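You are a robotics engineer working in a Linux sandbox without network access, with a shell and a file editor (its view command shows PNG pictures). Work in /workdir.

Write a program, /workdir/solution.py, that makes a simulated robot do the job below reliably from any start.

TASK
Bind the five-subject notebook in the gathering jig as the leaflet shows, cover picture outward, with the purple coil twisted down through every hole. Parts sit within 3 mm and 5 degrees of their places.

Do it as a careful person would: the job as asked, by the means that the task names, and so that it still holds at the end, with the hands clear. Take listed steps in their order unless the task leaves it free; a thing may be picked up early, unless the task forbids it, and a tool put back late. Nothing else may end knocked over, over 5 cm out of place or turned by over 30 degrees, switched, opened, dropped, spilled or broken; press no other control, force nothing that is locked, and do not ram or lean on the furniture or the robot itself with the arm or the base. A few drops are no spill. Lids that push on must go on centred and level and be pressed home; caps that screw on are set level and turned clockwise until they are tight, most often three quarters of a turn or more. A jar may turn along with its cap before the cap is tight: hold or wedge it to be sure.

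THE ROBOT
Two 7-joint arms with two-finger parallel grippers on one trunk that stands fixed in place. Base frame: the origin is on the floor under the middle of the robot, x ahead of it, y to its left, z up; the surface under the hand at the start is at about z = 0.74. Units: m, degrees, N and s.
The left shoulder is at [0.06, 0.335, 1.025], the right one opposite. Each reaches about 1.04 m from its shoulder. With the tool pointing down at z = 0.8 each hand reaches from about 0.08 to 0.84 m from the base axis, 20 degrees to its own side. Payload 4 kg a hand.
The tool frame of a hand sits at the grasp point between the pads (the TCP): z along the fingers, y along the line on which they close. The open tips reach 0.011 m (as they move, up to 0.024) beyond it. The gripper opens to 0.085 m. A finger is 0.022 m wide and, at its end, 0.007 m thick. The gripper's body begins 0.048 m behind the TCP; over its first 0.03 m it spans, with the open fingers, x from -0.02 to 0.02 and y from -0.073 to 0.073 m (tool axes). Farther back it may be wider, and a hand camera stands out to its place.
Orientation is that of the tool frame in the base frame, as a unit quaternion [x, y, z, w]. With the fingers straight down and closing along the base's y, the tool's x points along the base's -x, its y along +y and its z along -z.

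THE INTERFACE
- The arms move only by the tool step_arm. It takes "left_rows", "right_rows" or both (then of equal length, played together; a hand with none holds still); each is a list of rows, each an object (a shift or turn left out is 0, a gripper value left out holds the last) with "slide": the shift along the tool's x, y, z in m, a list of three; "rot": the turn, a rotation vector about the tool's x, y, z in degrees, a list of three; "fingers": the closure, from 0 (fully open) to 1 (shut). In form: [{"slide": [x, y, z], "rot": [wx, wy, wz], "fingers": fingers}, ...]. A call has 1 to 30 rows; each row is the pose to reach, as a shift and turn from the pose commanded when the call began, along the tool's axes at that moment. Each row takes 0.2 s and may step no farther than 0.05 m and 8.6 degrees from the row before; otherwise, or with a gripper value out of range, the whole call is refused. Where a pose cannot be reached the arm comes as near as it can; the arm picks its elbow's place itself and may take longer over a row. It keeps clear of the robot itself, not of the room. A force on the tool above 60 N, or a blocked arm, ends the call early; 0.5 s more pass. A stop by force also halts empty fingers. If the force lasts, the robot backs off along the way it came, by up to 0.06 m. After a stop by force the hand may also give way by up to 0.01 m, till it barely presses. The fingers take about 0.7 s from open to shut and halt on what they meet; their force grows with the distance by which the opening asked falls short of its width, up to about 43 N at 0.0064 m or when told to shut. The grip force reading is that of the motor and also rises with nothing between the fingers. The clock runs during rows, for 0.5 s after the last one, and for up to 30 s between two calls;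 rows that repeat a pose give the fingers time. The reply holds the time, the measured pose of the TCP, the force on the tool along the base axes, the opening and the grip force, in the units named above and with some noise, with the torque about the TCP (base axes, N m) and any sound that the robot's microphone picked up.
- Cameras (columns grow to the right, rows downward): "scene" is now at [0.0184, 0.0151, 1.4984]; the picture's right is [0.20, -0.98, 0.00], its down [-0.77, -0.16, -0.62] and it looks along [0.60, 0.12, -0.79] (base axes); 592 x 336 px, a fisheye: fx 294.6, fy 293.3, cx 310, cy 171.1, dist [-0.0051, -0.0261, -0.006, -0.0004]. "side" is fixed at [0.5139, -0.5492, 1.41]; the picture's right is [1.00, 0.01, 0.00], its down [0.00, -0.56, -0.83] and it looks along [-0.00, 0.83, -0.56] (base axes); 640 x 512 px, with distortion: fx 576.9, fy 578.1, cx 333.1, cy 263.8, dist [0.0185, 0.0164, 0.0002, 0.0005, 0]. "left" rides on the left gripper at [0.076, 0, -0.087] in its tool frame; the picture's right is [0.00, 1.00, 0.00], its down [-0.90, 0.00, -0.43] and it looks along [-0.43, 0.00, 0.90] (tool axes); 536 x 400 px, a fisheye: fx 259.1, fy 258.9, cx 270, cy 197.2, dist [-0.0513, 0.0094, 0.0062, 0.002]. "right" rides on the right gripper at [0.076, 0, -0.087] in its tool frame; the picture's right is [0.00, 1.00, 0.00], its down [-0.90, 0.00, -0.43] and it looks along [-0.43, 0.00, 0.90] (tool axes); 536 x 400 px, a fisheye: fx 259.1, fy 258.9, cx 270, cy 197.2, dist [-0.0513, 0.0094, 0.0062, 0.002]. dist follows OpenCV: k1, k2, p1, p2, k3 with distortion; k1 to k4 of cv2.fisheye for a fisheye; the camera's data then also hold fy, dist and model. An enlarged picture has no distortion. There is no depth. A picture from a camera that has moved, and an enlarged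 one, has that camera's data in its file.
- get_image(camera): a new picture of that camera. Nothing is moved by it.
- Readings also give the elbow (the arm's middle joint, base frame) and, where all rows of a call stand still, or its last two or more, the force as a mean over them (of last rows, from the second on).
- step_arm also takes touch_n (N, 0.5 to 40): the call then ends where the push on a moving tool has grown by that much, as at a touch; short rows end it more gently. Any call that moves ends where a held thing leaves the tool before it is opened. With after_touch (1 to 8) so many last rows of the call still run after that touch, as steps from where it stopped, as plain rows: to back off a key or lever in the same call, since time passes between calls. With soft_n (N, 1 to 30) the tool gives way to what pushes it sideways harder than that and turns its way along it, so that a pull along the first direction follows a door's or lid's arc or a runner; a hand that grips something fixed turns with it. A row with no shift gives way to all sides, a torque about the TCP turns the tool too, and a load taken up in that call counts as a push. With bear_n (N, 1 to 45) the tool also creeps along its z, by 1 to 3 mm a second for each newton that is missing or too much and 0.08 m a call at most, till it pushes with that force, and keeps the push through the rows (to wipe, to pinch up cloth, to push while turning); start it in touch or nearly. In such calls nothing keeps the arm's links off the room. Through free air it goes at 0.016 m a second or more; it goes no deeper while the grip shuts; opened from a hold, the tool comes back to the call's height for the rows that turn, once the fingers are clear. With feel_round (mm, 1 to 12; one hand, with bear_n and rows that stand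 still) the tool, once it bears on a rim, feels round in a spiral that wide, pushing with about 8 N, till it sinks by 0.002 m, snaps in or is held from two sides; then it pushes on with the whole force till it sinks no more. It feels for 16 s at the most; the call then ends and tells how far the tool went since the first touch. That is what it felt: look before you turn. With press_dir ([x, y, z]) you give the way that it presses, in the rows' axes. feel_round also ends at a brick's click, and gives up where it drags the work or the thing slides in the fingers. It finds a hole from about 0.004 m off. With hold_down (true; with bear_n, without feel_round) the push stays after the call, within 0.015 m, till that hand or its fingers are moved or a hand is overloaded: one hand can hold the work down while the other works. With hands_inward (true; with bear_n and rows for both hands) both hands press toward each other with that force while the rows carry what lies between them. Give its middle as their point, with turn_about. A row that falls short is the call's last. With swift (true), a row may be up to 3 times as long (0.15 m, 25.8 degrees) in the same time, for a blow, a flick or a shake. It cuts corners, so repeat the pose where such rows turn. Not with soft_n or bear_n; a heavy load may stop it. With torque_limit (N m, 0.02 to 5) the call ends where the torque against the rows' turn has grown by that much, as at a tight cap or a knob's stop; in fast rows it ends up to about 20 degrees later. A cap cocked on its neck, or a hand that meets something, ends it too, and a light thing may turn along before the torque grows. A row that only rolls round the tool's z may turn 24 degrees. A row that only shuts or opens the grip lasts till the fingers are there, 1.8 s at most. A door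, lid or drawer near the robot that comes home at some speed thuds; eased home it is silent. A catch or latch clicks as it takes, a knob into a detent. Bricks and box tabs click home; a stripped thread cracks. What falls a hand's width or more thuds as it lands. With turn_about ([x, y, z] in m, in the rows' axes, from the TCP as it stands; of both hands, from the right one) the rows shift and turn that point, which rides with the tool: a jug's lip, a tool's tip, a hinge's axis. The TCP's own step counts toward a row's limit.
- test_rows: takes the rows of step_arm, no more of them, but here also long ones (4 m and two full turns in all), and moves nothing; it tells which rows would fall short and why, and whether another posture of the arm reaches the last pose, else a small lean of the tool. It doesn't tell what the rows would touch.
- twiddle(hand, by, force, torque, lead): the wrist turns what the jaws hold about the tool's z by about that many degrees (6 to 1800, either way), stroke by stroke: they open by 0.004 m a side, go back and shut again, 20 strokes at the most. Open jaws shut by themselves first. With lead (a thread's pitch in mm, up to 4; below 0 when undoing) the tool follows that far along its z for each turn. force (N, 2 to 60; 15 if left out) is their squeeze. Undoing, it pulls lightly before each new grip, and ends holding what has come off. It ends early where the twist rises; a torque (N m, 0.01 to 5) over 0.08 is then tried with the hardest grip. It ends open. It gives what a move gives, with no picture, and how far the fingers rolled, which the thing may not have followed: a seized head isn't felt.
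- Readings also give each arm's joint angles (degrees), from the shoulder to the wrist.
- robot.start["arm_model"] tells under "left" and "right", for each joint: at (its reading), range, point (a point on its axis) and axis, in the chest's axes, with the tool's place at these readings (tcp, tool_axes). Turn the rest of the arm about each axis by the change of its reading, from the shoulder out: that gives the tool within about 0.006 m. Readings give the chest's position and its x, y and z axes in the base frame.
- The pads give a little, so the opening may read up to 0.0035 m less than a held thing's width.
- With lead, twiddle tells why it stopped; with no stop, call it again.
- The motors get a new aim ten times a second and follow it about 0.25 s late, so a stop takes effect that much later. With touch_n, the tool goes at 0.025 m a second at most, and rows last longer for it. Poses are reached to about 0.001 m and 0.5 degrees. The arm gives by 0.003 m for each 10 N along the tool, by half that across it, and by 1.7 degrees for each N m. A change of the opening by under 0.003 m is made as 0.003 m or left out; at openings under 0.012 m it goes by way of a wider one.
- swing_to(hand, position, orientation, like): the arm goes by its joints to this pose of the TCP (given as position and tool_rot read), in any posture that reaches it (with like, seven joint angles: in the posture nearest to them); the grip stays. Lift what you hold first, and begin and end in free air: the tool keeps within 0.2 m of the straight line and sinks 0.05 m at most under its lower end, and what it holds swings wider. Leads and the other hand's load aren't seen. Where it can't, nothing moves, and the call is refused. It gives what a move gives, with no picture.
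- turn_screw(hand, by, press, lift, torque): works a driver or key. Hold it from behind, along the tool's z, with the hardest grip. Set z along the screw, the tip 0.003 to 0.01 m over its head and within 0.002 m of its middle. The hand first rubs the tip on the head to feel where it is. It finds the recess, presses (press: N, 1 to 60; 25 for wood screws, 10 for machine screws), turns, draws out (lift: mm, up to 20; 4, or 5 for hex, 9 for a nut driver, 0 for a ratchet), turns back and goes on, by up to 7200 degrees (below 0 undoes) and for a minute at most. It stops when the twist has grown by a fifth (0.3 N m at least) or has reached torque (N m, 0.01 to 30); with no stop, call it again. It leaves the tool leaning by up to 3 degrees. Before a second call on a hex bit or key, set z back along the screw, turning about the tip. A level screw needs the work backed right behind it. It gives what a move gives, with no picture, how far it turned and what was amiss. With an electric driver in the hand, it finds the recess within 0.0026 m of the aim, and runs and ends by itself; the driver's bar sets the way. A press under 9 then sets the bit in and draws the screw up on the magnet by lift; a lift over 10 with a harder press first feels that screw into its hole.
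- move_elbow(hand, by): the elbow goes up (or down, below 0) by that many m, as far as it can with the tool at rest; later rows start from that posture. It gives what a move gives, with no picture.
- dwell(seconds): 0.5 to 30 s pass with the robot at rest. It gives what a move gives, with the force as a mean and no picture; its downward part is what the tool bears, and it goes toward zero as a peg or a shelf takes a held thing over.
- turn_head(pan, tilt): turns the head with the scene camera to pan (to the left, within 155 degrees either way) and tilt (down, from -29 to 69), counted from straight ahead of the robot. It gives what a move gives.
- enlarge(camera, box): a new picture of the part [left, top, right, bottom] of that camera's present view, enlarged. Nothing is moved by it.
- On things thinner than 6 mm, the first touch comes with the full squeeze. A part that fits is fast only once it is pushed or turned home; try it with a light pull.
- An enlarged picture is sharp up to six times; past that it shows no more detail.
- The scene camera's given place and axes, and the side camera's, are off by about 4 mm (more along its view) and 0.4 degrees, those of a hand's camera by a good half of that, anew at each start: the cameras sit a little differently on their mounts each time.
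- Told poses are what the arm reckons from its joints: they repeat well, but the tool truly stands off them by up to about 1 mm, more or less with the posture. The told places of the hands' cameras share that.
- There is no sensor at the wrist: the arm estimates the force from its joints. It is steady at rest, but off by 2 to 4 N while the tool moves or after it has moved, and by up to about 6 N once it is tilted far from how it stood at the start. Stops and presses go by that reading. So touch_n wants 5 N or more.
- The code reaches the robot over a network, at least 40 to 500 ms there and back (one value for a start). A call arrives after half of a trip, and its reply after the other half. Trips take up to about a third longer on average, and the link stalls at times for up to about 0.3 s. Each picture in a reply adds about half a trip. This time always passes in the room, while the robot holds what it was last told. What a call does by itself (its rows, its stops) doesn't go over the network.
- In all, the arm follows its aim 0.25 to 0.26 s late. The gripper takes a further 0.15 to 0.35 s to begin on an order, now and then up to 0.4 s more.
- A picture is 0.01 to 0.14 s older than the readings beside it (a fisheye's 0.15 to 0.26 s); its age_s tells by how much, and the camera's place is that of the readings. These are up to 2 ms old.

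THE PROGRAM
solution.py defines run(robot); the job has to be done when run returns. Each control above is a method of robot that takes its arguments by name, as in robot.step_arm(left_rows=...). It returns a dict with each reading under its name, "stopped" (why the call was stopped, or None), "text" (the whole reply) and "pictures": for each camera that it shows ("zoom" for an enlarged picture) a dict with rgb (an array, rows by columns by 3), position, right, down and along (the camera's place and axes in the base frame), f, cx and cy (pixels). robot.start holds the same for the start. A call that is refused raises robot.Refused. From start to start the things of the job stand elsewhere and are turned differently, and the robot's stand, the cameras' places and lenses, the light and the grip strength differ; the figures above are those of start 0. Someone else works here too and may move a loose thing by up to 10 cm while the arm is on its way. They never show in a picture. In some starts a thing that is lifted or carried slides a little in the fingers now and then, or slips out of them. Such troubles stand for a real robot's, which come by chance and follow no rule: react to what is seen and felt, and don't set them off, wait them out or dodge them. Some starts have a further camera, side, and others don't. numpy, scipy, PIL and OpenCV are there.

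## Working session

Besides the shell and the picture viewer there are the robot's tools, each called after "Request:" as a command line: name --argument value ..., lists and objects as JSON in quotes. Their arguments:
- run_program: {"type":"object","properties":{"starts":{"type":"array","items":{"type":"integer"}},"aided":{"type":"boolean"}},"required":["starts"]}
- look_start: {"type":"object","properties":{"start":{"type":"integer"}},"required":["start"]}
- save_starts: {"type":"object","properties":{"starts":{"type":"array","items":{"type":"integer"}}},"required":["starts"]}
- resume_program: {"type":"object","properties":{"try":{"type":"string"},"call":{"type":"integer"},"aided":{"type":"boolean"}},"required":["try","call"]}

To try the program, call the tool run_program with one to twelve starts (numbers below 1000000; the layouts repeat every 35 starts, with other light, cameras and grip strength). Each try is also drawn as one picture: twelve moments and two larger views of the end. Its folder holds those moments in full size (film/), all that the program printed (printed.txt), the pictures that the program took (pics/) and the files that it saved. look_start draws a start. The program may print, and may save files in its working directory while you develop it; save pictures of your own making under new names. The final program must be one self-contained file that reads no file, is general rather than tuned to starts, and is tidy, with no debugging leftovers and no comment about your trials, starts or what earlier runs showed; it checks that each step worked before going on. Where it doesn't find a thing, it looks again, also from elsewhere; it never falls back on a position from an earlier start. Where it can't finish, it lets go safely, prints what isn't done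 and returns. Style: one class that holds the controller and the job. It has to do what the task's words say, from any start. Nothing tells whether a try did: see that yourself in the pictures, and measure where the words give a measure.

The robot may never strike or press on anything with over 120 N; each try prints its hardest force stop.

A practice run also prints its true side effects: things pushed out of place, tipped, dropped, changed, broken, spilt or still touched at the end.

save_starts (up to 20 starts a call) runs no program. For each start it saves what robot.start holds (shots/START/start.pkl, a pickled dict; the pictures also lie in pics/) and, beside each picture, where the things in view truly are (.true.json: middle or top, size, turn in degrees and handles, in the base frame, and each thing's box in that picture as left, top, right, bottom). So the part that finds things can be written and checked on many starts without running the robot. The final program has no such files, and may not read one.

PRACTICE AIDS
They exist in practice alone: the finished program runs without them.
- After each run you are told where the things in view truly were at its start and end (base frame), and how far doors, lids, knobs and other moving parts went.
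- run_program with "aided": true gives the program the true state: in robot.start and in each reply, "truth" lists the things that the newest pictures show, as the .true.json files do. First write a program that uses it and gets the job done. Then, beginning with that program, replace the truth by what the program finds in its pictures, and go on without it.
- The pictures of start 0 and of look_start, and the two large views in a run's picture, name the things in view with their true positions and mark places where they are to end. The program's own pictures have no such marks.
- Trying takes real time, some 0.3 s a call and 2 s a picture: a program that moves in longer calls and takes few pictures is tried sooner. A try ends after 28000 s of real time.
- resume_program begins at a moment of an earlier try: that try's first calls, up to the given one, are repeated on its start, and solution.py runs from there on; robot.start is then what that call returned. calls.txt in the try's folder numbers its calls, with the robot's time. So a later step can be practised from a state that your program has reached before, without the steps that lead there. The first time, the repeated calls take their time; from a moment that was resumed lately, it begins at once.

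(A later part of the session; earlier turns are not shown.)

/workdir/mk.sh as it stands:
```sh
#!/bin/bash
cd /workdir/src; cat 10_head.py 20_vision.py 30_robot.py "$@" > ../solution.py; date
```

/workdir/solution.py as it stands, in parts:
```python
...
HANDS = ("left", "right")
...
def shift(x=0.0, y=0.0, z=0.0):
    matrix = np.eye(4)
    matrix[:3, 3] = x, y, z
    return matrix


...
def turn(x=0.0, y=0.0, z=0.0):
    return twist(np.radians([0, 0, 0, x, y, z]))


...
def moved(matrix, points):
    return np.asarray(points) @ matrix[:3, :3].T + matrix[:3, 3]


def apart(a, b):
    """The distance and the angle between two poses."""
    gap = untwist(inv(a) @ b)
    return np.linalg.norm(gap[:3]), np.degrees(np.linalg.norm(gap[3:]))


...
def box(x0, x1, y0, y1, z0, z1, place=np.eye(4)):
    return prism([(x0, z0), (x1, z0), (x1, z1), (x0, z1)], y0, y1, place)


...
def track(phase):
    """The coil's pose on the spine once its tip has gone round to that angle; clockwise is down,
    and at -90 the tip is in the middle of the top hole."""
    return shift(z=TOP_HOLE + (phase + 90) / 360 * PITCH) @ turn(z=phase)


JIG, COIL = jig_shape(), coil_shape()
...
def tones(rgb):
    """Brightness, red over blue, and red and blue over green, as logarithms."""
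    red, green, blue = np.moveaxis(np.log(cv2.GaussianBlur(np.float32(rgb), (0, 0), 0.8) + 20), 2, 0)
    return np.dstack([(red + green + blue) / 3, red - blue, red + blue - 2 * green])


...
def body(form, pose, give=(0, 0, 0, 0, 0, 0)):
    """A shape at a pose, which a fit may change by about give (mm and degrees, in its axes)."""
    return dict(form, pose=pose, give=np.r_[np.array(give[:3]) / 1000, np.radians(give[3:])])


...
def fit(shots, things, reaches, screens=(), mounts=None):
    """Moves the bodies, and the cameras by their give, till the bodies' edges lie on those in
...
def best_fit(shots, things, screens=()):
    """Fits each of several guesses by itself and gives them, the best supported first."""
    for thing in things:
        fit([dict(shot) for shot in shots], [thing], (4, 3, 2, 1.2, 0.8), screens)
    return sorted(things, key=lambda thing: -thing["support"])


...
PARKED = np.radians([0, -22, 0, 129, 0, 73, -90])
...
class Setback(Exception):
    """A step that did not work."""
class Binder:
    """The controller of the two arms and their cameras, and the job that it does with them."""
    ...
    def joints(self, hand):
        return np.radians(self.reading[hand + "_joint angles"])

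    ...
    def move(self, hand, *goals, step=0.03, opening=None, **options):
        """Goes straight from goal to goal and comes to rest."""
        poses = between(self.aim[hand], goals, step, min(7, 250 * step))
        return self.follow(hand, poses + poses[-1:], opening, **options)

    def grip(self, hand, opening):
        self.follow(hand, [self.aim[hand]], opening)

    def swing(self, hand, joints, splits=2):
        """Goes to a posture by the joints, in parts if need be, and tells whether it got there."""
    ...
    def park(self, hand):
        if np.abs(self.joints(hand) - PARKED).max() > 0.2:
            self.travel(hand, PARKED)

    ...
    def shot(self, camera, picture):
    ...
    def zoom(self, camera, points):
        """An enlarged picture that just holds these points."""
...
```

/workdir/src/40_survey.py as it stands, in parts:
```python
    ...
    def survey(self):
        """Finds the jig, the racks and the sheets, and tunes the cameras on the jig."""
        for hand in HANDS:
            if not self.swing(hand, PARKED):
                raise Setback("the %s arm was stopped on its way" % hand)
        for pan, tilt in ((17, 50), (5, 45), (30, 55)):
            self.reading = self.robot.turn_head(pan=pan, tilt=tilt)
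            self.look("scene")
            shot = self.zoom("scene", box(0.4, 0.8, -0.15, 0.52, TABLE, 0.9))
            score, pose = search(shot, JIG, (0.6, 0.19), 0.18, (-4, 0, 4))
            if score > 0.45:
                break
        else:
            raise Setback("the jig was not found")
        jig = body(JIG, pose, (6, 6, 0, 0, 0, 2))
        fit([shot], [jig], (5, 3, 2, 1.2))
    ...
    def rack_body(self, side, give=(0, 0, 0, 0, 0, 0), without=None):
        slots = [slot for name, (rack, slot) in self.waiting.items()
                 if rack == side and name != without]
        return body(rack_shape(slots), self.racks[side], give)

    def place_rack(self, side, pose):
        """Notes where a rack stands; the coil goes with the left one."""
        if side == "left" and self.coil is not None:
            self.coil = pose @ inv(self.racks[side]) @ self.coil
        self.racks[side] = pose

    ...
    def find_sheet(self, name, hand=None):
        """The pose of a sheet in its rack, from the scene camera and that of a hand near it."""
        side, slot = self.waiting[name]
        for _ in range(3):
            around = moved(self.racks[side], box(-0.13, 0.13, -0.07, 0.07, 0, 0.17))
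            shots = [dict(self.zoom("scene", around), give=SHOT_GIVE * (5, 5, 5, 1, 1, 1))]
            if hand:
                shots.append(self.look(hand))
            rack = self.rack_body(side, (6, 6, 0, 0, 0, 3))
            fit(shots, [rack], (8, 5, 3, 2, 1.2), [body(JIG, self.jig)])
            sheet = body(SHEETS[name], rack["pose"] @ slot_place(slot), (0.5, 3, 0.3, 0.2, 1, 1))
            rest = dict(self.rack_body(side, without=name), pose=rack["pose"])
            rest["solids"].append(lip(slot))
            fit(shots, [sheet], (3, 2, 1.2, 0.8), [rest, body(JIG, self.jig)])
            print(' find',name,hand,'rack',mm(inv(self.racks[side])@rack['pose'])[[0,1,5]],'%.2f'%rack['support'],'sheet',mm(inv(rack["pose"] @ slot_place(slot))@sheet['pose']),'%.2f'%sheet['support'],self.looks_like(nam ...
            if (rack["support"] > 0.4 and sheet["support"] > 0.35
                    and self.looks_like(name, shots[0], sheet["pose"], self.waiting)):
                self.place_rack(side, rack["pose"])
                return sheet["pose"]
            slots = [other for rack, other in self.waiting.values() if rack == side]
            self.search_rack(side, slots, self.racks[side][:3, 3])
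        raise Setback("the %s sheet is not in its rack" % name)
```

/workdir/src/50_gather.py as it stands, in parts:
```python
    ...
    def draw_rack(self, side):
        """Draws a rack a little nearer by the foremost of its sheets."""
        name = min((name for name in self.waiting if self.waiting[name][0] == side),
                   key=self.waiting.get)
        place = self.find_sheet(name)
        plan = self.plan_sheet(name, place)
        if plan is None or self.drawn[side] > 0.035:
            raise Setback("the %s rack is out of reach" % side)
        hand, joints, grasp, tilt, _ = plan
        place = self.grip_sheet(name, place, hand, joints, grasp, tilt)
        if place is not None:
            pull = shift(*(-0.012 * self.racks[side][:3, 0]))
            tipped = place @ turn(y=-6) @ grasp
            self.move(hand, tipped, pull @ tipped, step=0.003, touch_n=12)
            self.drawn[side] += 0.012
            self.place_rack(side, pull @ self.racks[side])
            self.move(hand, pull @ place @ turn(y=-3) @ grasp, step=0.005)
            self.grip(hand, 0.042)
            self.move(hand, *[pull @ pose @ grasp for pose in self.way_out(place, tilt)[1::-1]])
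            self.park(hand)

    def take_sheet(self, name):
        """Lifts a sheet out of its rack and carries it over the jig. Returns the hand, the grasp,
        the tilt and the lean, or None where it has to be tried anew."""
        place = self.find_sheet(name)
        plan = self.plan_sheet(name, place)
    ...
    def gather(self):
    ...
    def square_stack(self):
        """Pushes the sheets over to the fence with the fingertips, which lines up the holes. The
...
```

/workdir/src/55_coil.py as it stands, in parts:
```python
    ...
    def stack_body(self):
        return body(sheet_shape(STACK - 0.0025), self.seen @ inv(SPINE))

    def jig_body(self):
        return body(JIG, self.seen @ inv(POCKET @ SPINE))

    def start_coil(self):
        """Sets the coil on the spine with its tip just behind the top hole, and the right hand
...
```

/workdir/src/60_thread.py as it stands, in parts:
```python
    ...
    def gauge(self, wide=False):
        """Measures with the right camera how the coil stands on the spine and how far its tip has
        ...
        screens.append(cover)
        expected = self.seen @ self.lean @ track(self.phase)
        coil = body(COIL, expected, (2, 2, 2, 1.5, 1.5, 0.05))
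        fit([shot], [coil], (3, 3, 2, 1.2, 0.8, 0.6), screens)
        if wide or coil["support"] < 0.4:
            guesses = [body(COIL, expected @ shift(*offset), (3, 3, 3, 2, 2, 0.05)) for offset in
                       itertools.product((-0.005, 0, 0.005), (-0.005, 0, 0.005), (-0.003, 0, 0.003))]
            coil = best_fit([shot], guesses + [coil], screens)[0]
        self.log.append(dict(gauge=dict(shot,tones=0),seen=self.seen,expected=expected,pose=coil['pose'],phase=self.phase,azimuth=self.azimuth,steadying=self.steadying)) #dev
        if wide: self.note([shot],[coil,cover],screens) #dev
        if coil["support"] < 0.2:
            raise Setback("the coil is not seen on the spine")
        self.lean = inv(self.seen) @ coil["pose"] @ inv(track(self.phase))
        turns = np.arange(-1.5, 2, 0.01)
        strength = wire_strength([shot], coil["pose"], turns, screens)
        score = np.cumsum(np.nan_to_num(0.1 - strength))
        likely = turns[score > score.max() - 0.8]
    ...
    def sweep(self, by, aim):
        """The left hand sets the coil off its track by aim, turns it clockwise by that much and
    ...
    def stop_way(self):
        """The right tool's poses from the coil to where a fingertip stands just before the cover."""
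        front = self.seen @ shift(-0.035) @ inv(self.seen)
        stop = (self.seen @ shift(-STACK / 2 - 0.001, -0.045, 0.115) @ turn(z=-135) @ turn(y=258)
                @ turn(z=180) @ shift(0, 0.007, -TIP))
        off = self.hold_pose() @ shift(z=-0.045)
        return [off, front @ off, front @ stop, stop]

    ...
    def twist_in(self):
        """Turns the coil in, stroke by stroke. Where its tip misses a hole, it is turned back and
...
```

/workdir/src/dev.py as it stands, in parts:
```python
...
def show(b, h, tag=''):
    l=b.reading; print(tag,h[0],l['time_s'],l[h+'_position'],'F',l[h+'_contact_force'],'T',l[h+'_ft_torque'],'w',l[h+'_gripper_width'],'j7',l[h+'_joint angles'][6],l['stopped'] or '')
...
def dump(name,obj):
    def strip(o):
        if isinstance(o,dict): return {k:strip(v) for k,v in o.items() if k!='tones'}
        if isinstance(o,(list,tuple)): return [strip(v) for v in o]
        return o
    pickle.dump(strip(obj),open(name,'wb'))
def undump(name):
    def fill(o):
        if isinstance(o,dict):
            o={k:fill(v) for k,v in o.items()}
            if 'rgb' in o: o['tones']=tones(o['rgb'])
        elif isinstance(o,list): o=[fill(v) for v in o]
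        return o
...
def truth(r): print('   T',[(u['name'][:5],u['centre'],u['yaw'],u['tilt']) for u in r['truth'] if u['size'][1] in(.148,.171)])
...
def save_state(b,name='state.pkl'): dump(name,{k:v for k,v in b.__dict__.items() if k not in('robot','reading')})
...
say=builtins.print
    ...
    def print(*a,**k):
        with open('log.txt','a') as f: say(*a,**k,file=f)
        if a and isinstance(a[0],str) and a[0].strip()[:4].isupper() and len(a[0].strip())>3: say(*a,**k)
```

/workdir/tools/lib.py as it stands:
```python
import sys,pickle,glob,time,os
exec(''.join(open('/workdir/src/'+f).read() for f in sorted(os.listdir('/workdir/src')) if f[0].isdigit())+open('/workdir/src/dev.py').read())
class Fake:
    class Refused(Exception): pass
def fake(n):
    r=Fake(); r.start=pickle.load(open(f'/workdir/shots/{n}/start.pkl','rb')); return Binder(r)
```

```bash
cd /workdir/runs; grep -v '\[n0' 031_start54/log.txt | tail -32 | cut -c1-200; echo; grep -v '\[n0' 031_start47/log.txt | tail -32| cut -c1-200; grep -A3 LOST 031_start46/log.txt | cut -c1-250; cat ../tools/h4.py
```

```text
surveyed 130.3
 find back board None rack [-4.74  8.33 -0.22] 0.75 sheet [-0.11  0.45 -0.01 -0.11  0.07  0.44] 0.69 True
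plan back board left 15 1 15 [  28.   47.   -4.   45.   -7.   77. -135.]
 find back board left rack [1.31 0.81 0.01] 0.68 sheet [ 0.15 -0.65 -0.01 -0.05 -0.04 -0.13] 0.74 True
 find back board left rack [-0.25 -0.07  0.05] 0.71 sheet [ 0.1  -0.01  0.   -0.03 -0.14 -0.07] 0.72 True
shut l 142.9 [0.6327, -0.0521, 0.914] F [0.9, -0.7, -1.4] T [0.18, 0.09, 0.06] w 0.0016 j7 -130.5 
 held [-0.77 -0.04 -0.24 -0.02  0.06  0.18] 0.79
in 0.0 l 154.1 [0.6171, 0.1464, 0.931] F [1.9, -1.5, 0.9] T [0.23, 0.13, 0.09] w 0.0016 j7 -98.0 
 stack [ 0.01  2.52 -0.09  0.13 -0.63 -0.78] 0.83 [-0.14 -0.01 -0.01]
   T b(-1.1 3.1 -0.5|0 80)
 find green None rack [-4.29  5.77 -0.29] 0.74 sheet [0.01 0.03 0.   0.   0.02 0.25] 0.83 True
 find pink None rack [-0.35  0.5  -0.03] 0.72 sheet [ 0.02 -0.08  0.02  0.1  -0.41  0.18] 0.77 True
plan pink left 0 1 15 [ -4.  36.   0.  62.   0.  80. -91.]
 find pink left rack [1.57 1.41 0.05] 0.70 sheet [-0.07 -2.37  0.08 -0.    0.04 -0.11] 0.66 True
 find pink left rack [-0.23 -0.25  0.04] 0.71 sheet [-0.27 -1.93  0.1   0.02  0.01 -0.25] 0.69 True
shut l 167.4 [0.637, 0.3702, 0.9147] F [-0.7, -0.6, 1.0] T [0.2, -0.03, 0.1] w 0.0023 j7 -89.7 
 find green None rack [ 7.66 -0.93 -0.22] 0.78 sheet [ 0.01 -0.07  0.   -0.01 -0.1   0.25] 0.86 True
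 find pink None rack [-0.15 -0.59 -0.02] 0.75 sheet [ 0.01  0.16  0.02  0.11 -0.19  0.39] 0.83 True
plan pink left 0 1 15 [ -4.  36.   0.  63.   0.  81. -91.]
 find pink left rack [2.26 1.66 0.07] 0.70 sheet [-0.1  -2.04  0.08  0.02  0.22 -0.01] 0.65 True
 find pink left rack [ 0.24 -0.05 -0.01] 0.71 sheet [-0.36 -2.1   0.1   0.04  0.16 -0.23] 0.69 True
shut l 188.7 [0.6351, 0.3703, 0.9146] F [-0.3, -0.6, -0.5] T [0.06, -0.14, 0.05] w 0.0023 j7 -90.2 
 find green None rack [ 7.62 -1.58  0.09] 0.77 sheet [0.01 0.01 0.   0.   0.01 0.26] 0.82 True
 find pink None rack [ 0.36 -0.34  0.01] 0.75 sheet [ 0.02 -0.07  0.02  0.11 -0.3   0.3 ] 0.83 True
plan pink left 0 1 15 [ -4.  36.   0.  63.   0.  80. -91.]
 find pink left rack [2.38 1.77 0.04] 0.68 sheet [-0.08 -2.62  0.09  0.02  0.17 -0.13] 0.66 True
 find pink left rack [-0.08  0.01  0.01] 0.73 sheet [-0.37 -2.35  0.1   0.02  0.1  -0.35] 0.69 True
shut l 210.7 [0.6333, 0.3697, 0.9155] F [0.2, -0.5, 1.2] T [0.16, 0.03, -0.09] w 0.0023 j7 -90.3 
 find green None rack [ 7.18 -1.64 -0.12] 0.75 sheet [0.01 0.01 0.   0.   0.   0.19] 0.81 True
 find pink None rack [1.43 0.41 0.  ] 0.75 sheet [ 0.02 -0.11  0.02  0.11 -0.34  0.29] 0.84 True
plan pink left 0 1 15 [ -4.  36.   0.  64.   0.  80. -91.]
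SETBACK the left rack is out of reach

surveyed 132.5
 find back board None rack [3.05 1.77 0.21] 0.85 sheet [ 0.03  0.05 -0.05 -0.1   0.02 -0.14] 0.69 True
plan back board left 5 1 30 [  37.   41.   -0.   54.   -1.   72. -110.]
 find back board left rack [-0.86 -0.63  0.02] 0.79 sheet [-0.03 -0.34 -0.06 -0.11 -0.11 -0.08] 0.74 True
 find back board left rack [ 0.11 -0.11 -0.02] 0.76 sheet [ 0.03 -0.43 -0.07  0.06 -0.06 -0.04] 0.78 True
shut l 146.9 [0.5972, -0.0726, 0.9151] F [1.1, -3.6, -0.1] T [0.54, 0.12, 0.05] w 0.0016 j7 -108.4 
 held [ 0.4   0.06 -2.65  0.13  0.06  1.02] 0.92
in 0.0 l 158.8 [0.6662, 0.1418, 0.932] F [2.4, -3.0, -1.2] T [0.34, 0.3, -0.1] w 0.0016 j7 -102.2 
 stack [ 0.15  2.23 -0.26 -0.04  0.12 -0.63] 0.83 [ 0.04 -0.02  0.01]
   T b(-1.1 2.1 -0.5|0 80)
 find green None rack [2.81 1.88 0.26] 0.65 sheet [-0.01 -0.22 -0.01 -0.01 -0.06 -0.19] 0.62 True
 find pink None rack [-0.01 -0.25 -0.01] 0.64 sheet [ 0.03  0.24  0.03  0.16 -0.2   0.32] 0.90 True
plan pink left 5 1 15 [ -6.  40.  -2.  56.  -4.  85. -70.]
 find pink left rack [-2.33 -0.84  0.02] 0.66 sheet [-0.04 -1.26  0.07  0.08 -0.13  0.03] 0.86 True
 find pink left rack [-0.52 -0.16  0.  ] 0.65 sheet [-0.03 -0.51  0.07  0.07  0.04  0.  ] 0.84 True
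shut l 177.0 [0.6468, 0.3503, 0.9148] F [1.8, -3.2, -1.5] T [0.37, 0.3, -0.08] w 0.0024 j7 -71.0 
 find green None rack [ 7.09  0.46 -0.09] 0.60 sheet [-0.01 -0.03 -0.01 -0.01  0.3  -0.08] 0.61 True
 find pink None rack [1.18 0.75 0.02] 0.61 sheet [0.02 0.41 0.03 0.15 0.55 0.35] 0.91 True
plan pink left 5 1 15 [ -6.  40.  -2.  55.  -3.  86. -70.]
 find pink left rack [-2.42 -1.52  0.  ] 0.66 sheet [-0.39 -0.88  0.04  0.12  0.45  0.15] 0.84 True
 find pink left rack [ 0.25 -0.13  0.03] 0.66 sheet [-0.54 -1.29  0.07  0.13  0.5   0.02] 0.84 True
shut l 202.7 [0.6412, 0.3498, 0.9149] F [1.4, -2.0, 0.8] T [0.26, 0.25, -0.02] w 0.0024 j7 -70.9 
 find green None rack [ 6.85  0.59 -0.29] 0.62 sheet [-0.01  0.04 -0.02 -0.02  0.36 -0.06] 0.60 True
 find pink None rack [1.03 0.63 0.  ] 0.61 sheet [-0.    0.58  0.02  0.16  0.71  0.39] 0.91 True
plan pink left 5 1 15 [ -6.  40.  -2.  57.  -3.  85. -70.]
 find pink left rack [-1.9  -0.91  0.03] 0.67 sheet [-0.53 -0.97  0.04  0.15  0.54  0.19] 0.86 True
 find pink left rack [-0.87  0.11 -0.  ] 0.61 sheet [-0.37 -0.64  0.07  0.13  0.77  0.11] 0.84 True
shut l 227.6 [0.6355, 0.3528, 0.9142] F [-0.3, -1.8, -0.6] T [0.19, -0.03, -0.02] w 0.0024 j7 -71.5 
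 find green None rack [ 5.56 -0.99 -0.17] 0.58 sheet [-0.01  0.21 -0.02 -0.01  0.58 -0.2 ] 0.58 True
 find pink None rack [ 0.47 -0.24 -0.03] 0.58 sheet [-0.02  0.73  0.01  0.13  0.87  0.47] 0.90 True
plan pink left 5 1 15 [ -6.  38.  -2.  59.  -3.  85. -70.]
SETBACK the left rack is out of reach
LOST green
lost l 155.5 [0.7272, 0.3591, 0.9694] F [1.0, -0.5, -1.6] T [0.13, 0.14, 0.03] w 0.0 j7 -74.3 stopped in row 7 (left hand): the held thing left the tool; the commanded pose is now the measured one
time_s: 155.5
left_position: [0.7272, 0.3591, 0.9694]
exec(open('/workdir/tools/lib.py').read())
import json
def truths(n):
    T={t['name']:t for f in glob.glob(f'/workdir/shots/{n%35}/pics/*.true.json') for t in json.load(open(f))['things']}
    return {s:shift(*T[k]['centre'][:2],.74)@turn(z=T[k]['yaw']+90)@shift(-o) for s,k,o in(('left','front cover',.041),('right','back board',-.021))}
JJ=np.load('/workdir/tools/jigs.npy')
def layout(n):
    b=fake(n); b.reading=dict(b.reading)
    for h in HANDS: b.reading[h+'_joint angles']=np.degrees(PARKED); b.aim[h]=b.chain(h,PARKED)[0]
    b.jig=shift(round((JJ[n][0]-.008)/.05)*.05+.008,round((JJ[n][1]+.008)/.05)*.05-.008,.74); b.jigs={h:b.jig for h in HANDS}; b.racks=truths(n); b.coil=b.racks['left']@PEG
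    b.waiting=dict(zip(['pink','cover','green','yellow','back board','white','blue'],[(s,x) for s in HANDS for x in SLOTS[s]]))
    def swing(h,q): b.reading[h+'_joint angles']=np.degrees(q); b.aim[h]=b.chain(h,q)[0]; b.swings+=1; return True
    b.swing=swing; b.swings=0
    return b
if __name__=='__main__':
  import io,contextlib
  for n in range(20):
    b=layout(n); t=time.time(); s=''
    for name in ORDER:
        side,slot=b.waiting[name]
        for k in range(3):
            with contextlib.redirect_stdout(io.StringIO()): P=b.plan_sheet(name,b.racks[side]@slot_place(slot))
            if P: break
            b.place_rack(side,b.racks[side]@shift(-.02)); s+=' PULL'
        if P:
            h,q,g,ti,le=P; b.swings=0; b.travel(h,q); s+=' %s%d/%d'%(h[0],le,ti)+'*'*(b.swings-1); b.swing(h,PARKED)
        del b.waiting[name]; b.gathered.append(name)
    try: b.plan_tamp()
    except Setback: s+=' notamp'
    print(n,s,'%.1fs'%(time.time()-t))
```

```bash
cd /workdir/src; python3 - <<'E'
import re
def sub(f,a,b):
    s=open(f).read(); assert s.count(a)==1,(f,a,s.count(a)); open(f,'w').write(s.replace(a,b))
sub('40_survey.py','''        for hand in HANDS:
            if not self.swing(hand, PARKED):
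                raise Setback("the %s arm was stopped on its way" % hand)
''','''        for hand in HANDS:
            upright = (self.joints(hand) + PARKED) / 2
            upright[1] = np.radians(-5)                  # keeps the elbow in, off the wall
            if not (self.swing(hand, upright) and self.swing(hand, PARKED)):
                raise Setback("the %s arm was stopped on its way" % hand)
''')
sub('40_survey.py','''            rack = self.rack_body(side, (6, 6, 0, 0, 0, 3))
            fit(shots, [rack], (8, 5, 3, 2, 1.2), [body(JIG, self.jig)])
''','''            known = self.rack_body(side, (6, 6, 0, 0, 0, 3))
            guesses = [dict(known, pose=known["pose"] @ shift(x / 1000, y / 1000))
                       for x, y in ((0, 0), (6, 0), (-6, 0), (0, 6), (0, -6))]
            rack = best_fit(shots, guesses, [body(JIG, self.jig)])[0]
            fit(shots, [rack], (2, 1.2), [body(JIG, self.jig)])
''')
sub('50_gather.py','''        if plan is None or self.drawn[side] > 0.035:''','''        length = min(0.025, 0.047 - self.drawn[side])
        if plan is None or length < 0.012:''')
sub('50_gather.py','''            pull = shift(*(-0.012 * self.racks[side][:3, 0]))
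''','''            earlier = self.racks[side]
            pull = shift(*(-length * earlier[:3, 0]))
''')
sub('50_gather.py','''            self.drawn[side] += 0.012
            self.place_rack(side, pull @ self.racks[side])
            self.move(hand, pull @ place @ turn(y=-3) @ grasp, step=0.005)
''','''            show(self,hand,'pulled') #dev
            pull = shift(*(self.aim[hand] - tipped)[:3, 3] + 0.006 * earlier[:3, 0])
            self.place_rack(side, pull @ earlier)
            self.move(hand, pull @ place @ turn(y=-3) @ grasp, step=0.005)
''')
sub('50_gather.py','''            self.park(hand)

    def take_sheet''','''            self.park(hand)
            self.find_sheet(name)
            self.drawn[side] += apart(earlier, self.racks[side])[0]
            print('DRAWN',round(self.drawn[side],4)) #dev

    def take_sheet''')
sub('60_thread.py',"gauge=dict(shot,tones=0)","gauge=dict(shot,tones=0,rgb=0,jpg=cv2.imencode('.jpg',shot['rgb'],[1,93])[1])")
sub('dev.py',"        if 'rgb' in o:" if False else "            if 'rgb' in o: o['tones']=tones(o['rgb'])","            if 'jpg' in o: o['rgb']=cv2.imdecode(o.pop('jpg'),1)\n            if 'rgb' in o: o['tones']=tones(o['rgb'])")
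E
cat > y5.py <<'E'


def tips(b):
    for z0,z1 in ((-0.025,0.02),(0.13,0.175),(-0.02,0.17)):
        s=b.zoom('right',moved(b.seen,box(-.015,.015,-.02,.015,z0,z1))); b.log.append(dict(tip=s,seen=b.seen,lean=b.lean,phase=b.phase))
        b.note([s],[body(COIL,b.seen@b.lean@track(b.phase))],[b.stack_body(),b.jig_body()])
def keep(b,name):
    log,b.log=b.log,[]; dump(name+'_log.pkl',log); save_state(b,name+'.pkl'); print('saved',name,b.reading['time_s'])
def run(robot):
    b=Binder(robot)
    try:
        b.survey(); b.log=[]; print('surveyed',b.reading['time_s'])
        b.gather(); b.square_stack(); keep(b,'squared'); b.start_coil(); b.truth()
        for until in (-1000,-2000,-3000,-4000,-5000,-5500):
            b.until=until; b.twist_in(); b.truth(); keep(b,'p%d'%-until)
        b.until=-1e9; b.twist_in(); b.truth(); keep(b,'threaded'); tips(b)
        for x,y in ((0.0015,-0.0005),(-0.0015,-0.0005),(0,0)):
            b.sweep(0,shift(x,y)); b.truth()
        b.grip('left',0.055); b.move('left',shift(z=0.06)@b.aim['left'],step=0.01); b.gauge(); b.truth(); tips(b)
        b.move('right',b.stop_way()[2],step=0.01); b.truth(); b.gauge()
    except Setback as e:
        print('SETBACK',e,b.reading['time_s'])
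    finally: keep(b,'end'); say(([l for l in open('log.txt') if l.startswith('   T')] or [''])[-1].strip())
E
cd ..; ./mk.sh 40_survey.py 50_gather.py 55_coil.py 60_thread.py dev.py y5.py; python3 -c "import ast;ast.parse(open('solution.py').read())"; grep -n "Binder.log" src/dev.py
```

```text
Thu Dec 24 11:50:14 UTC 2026
48:Binder.log=[]; Binder.count=0
```

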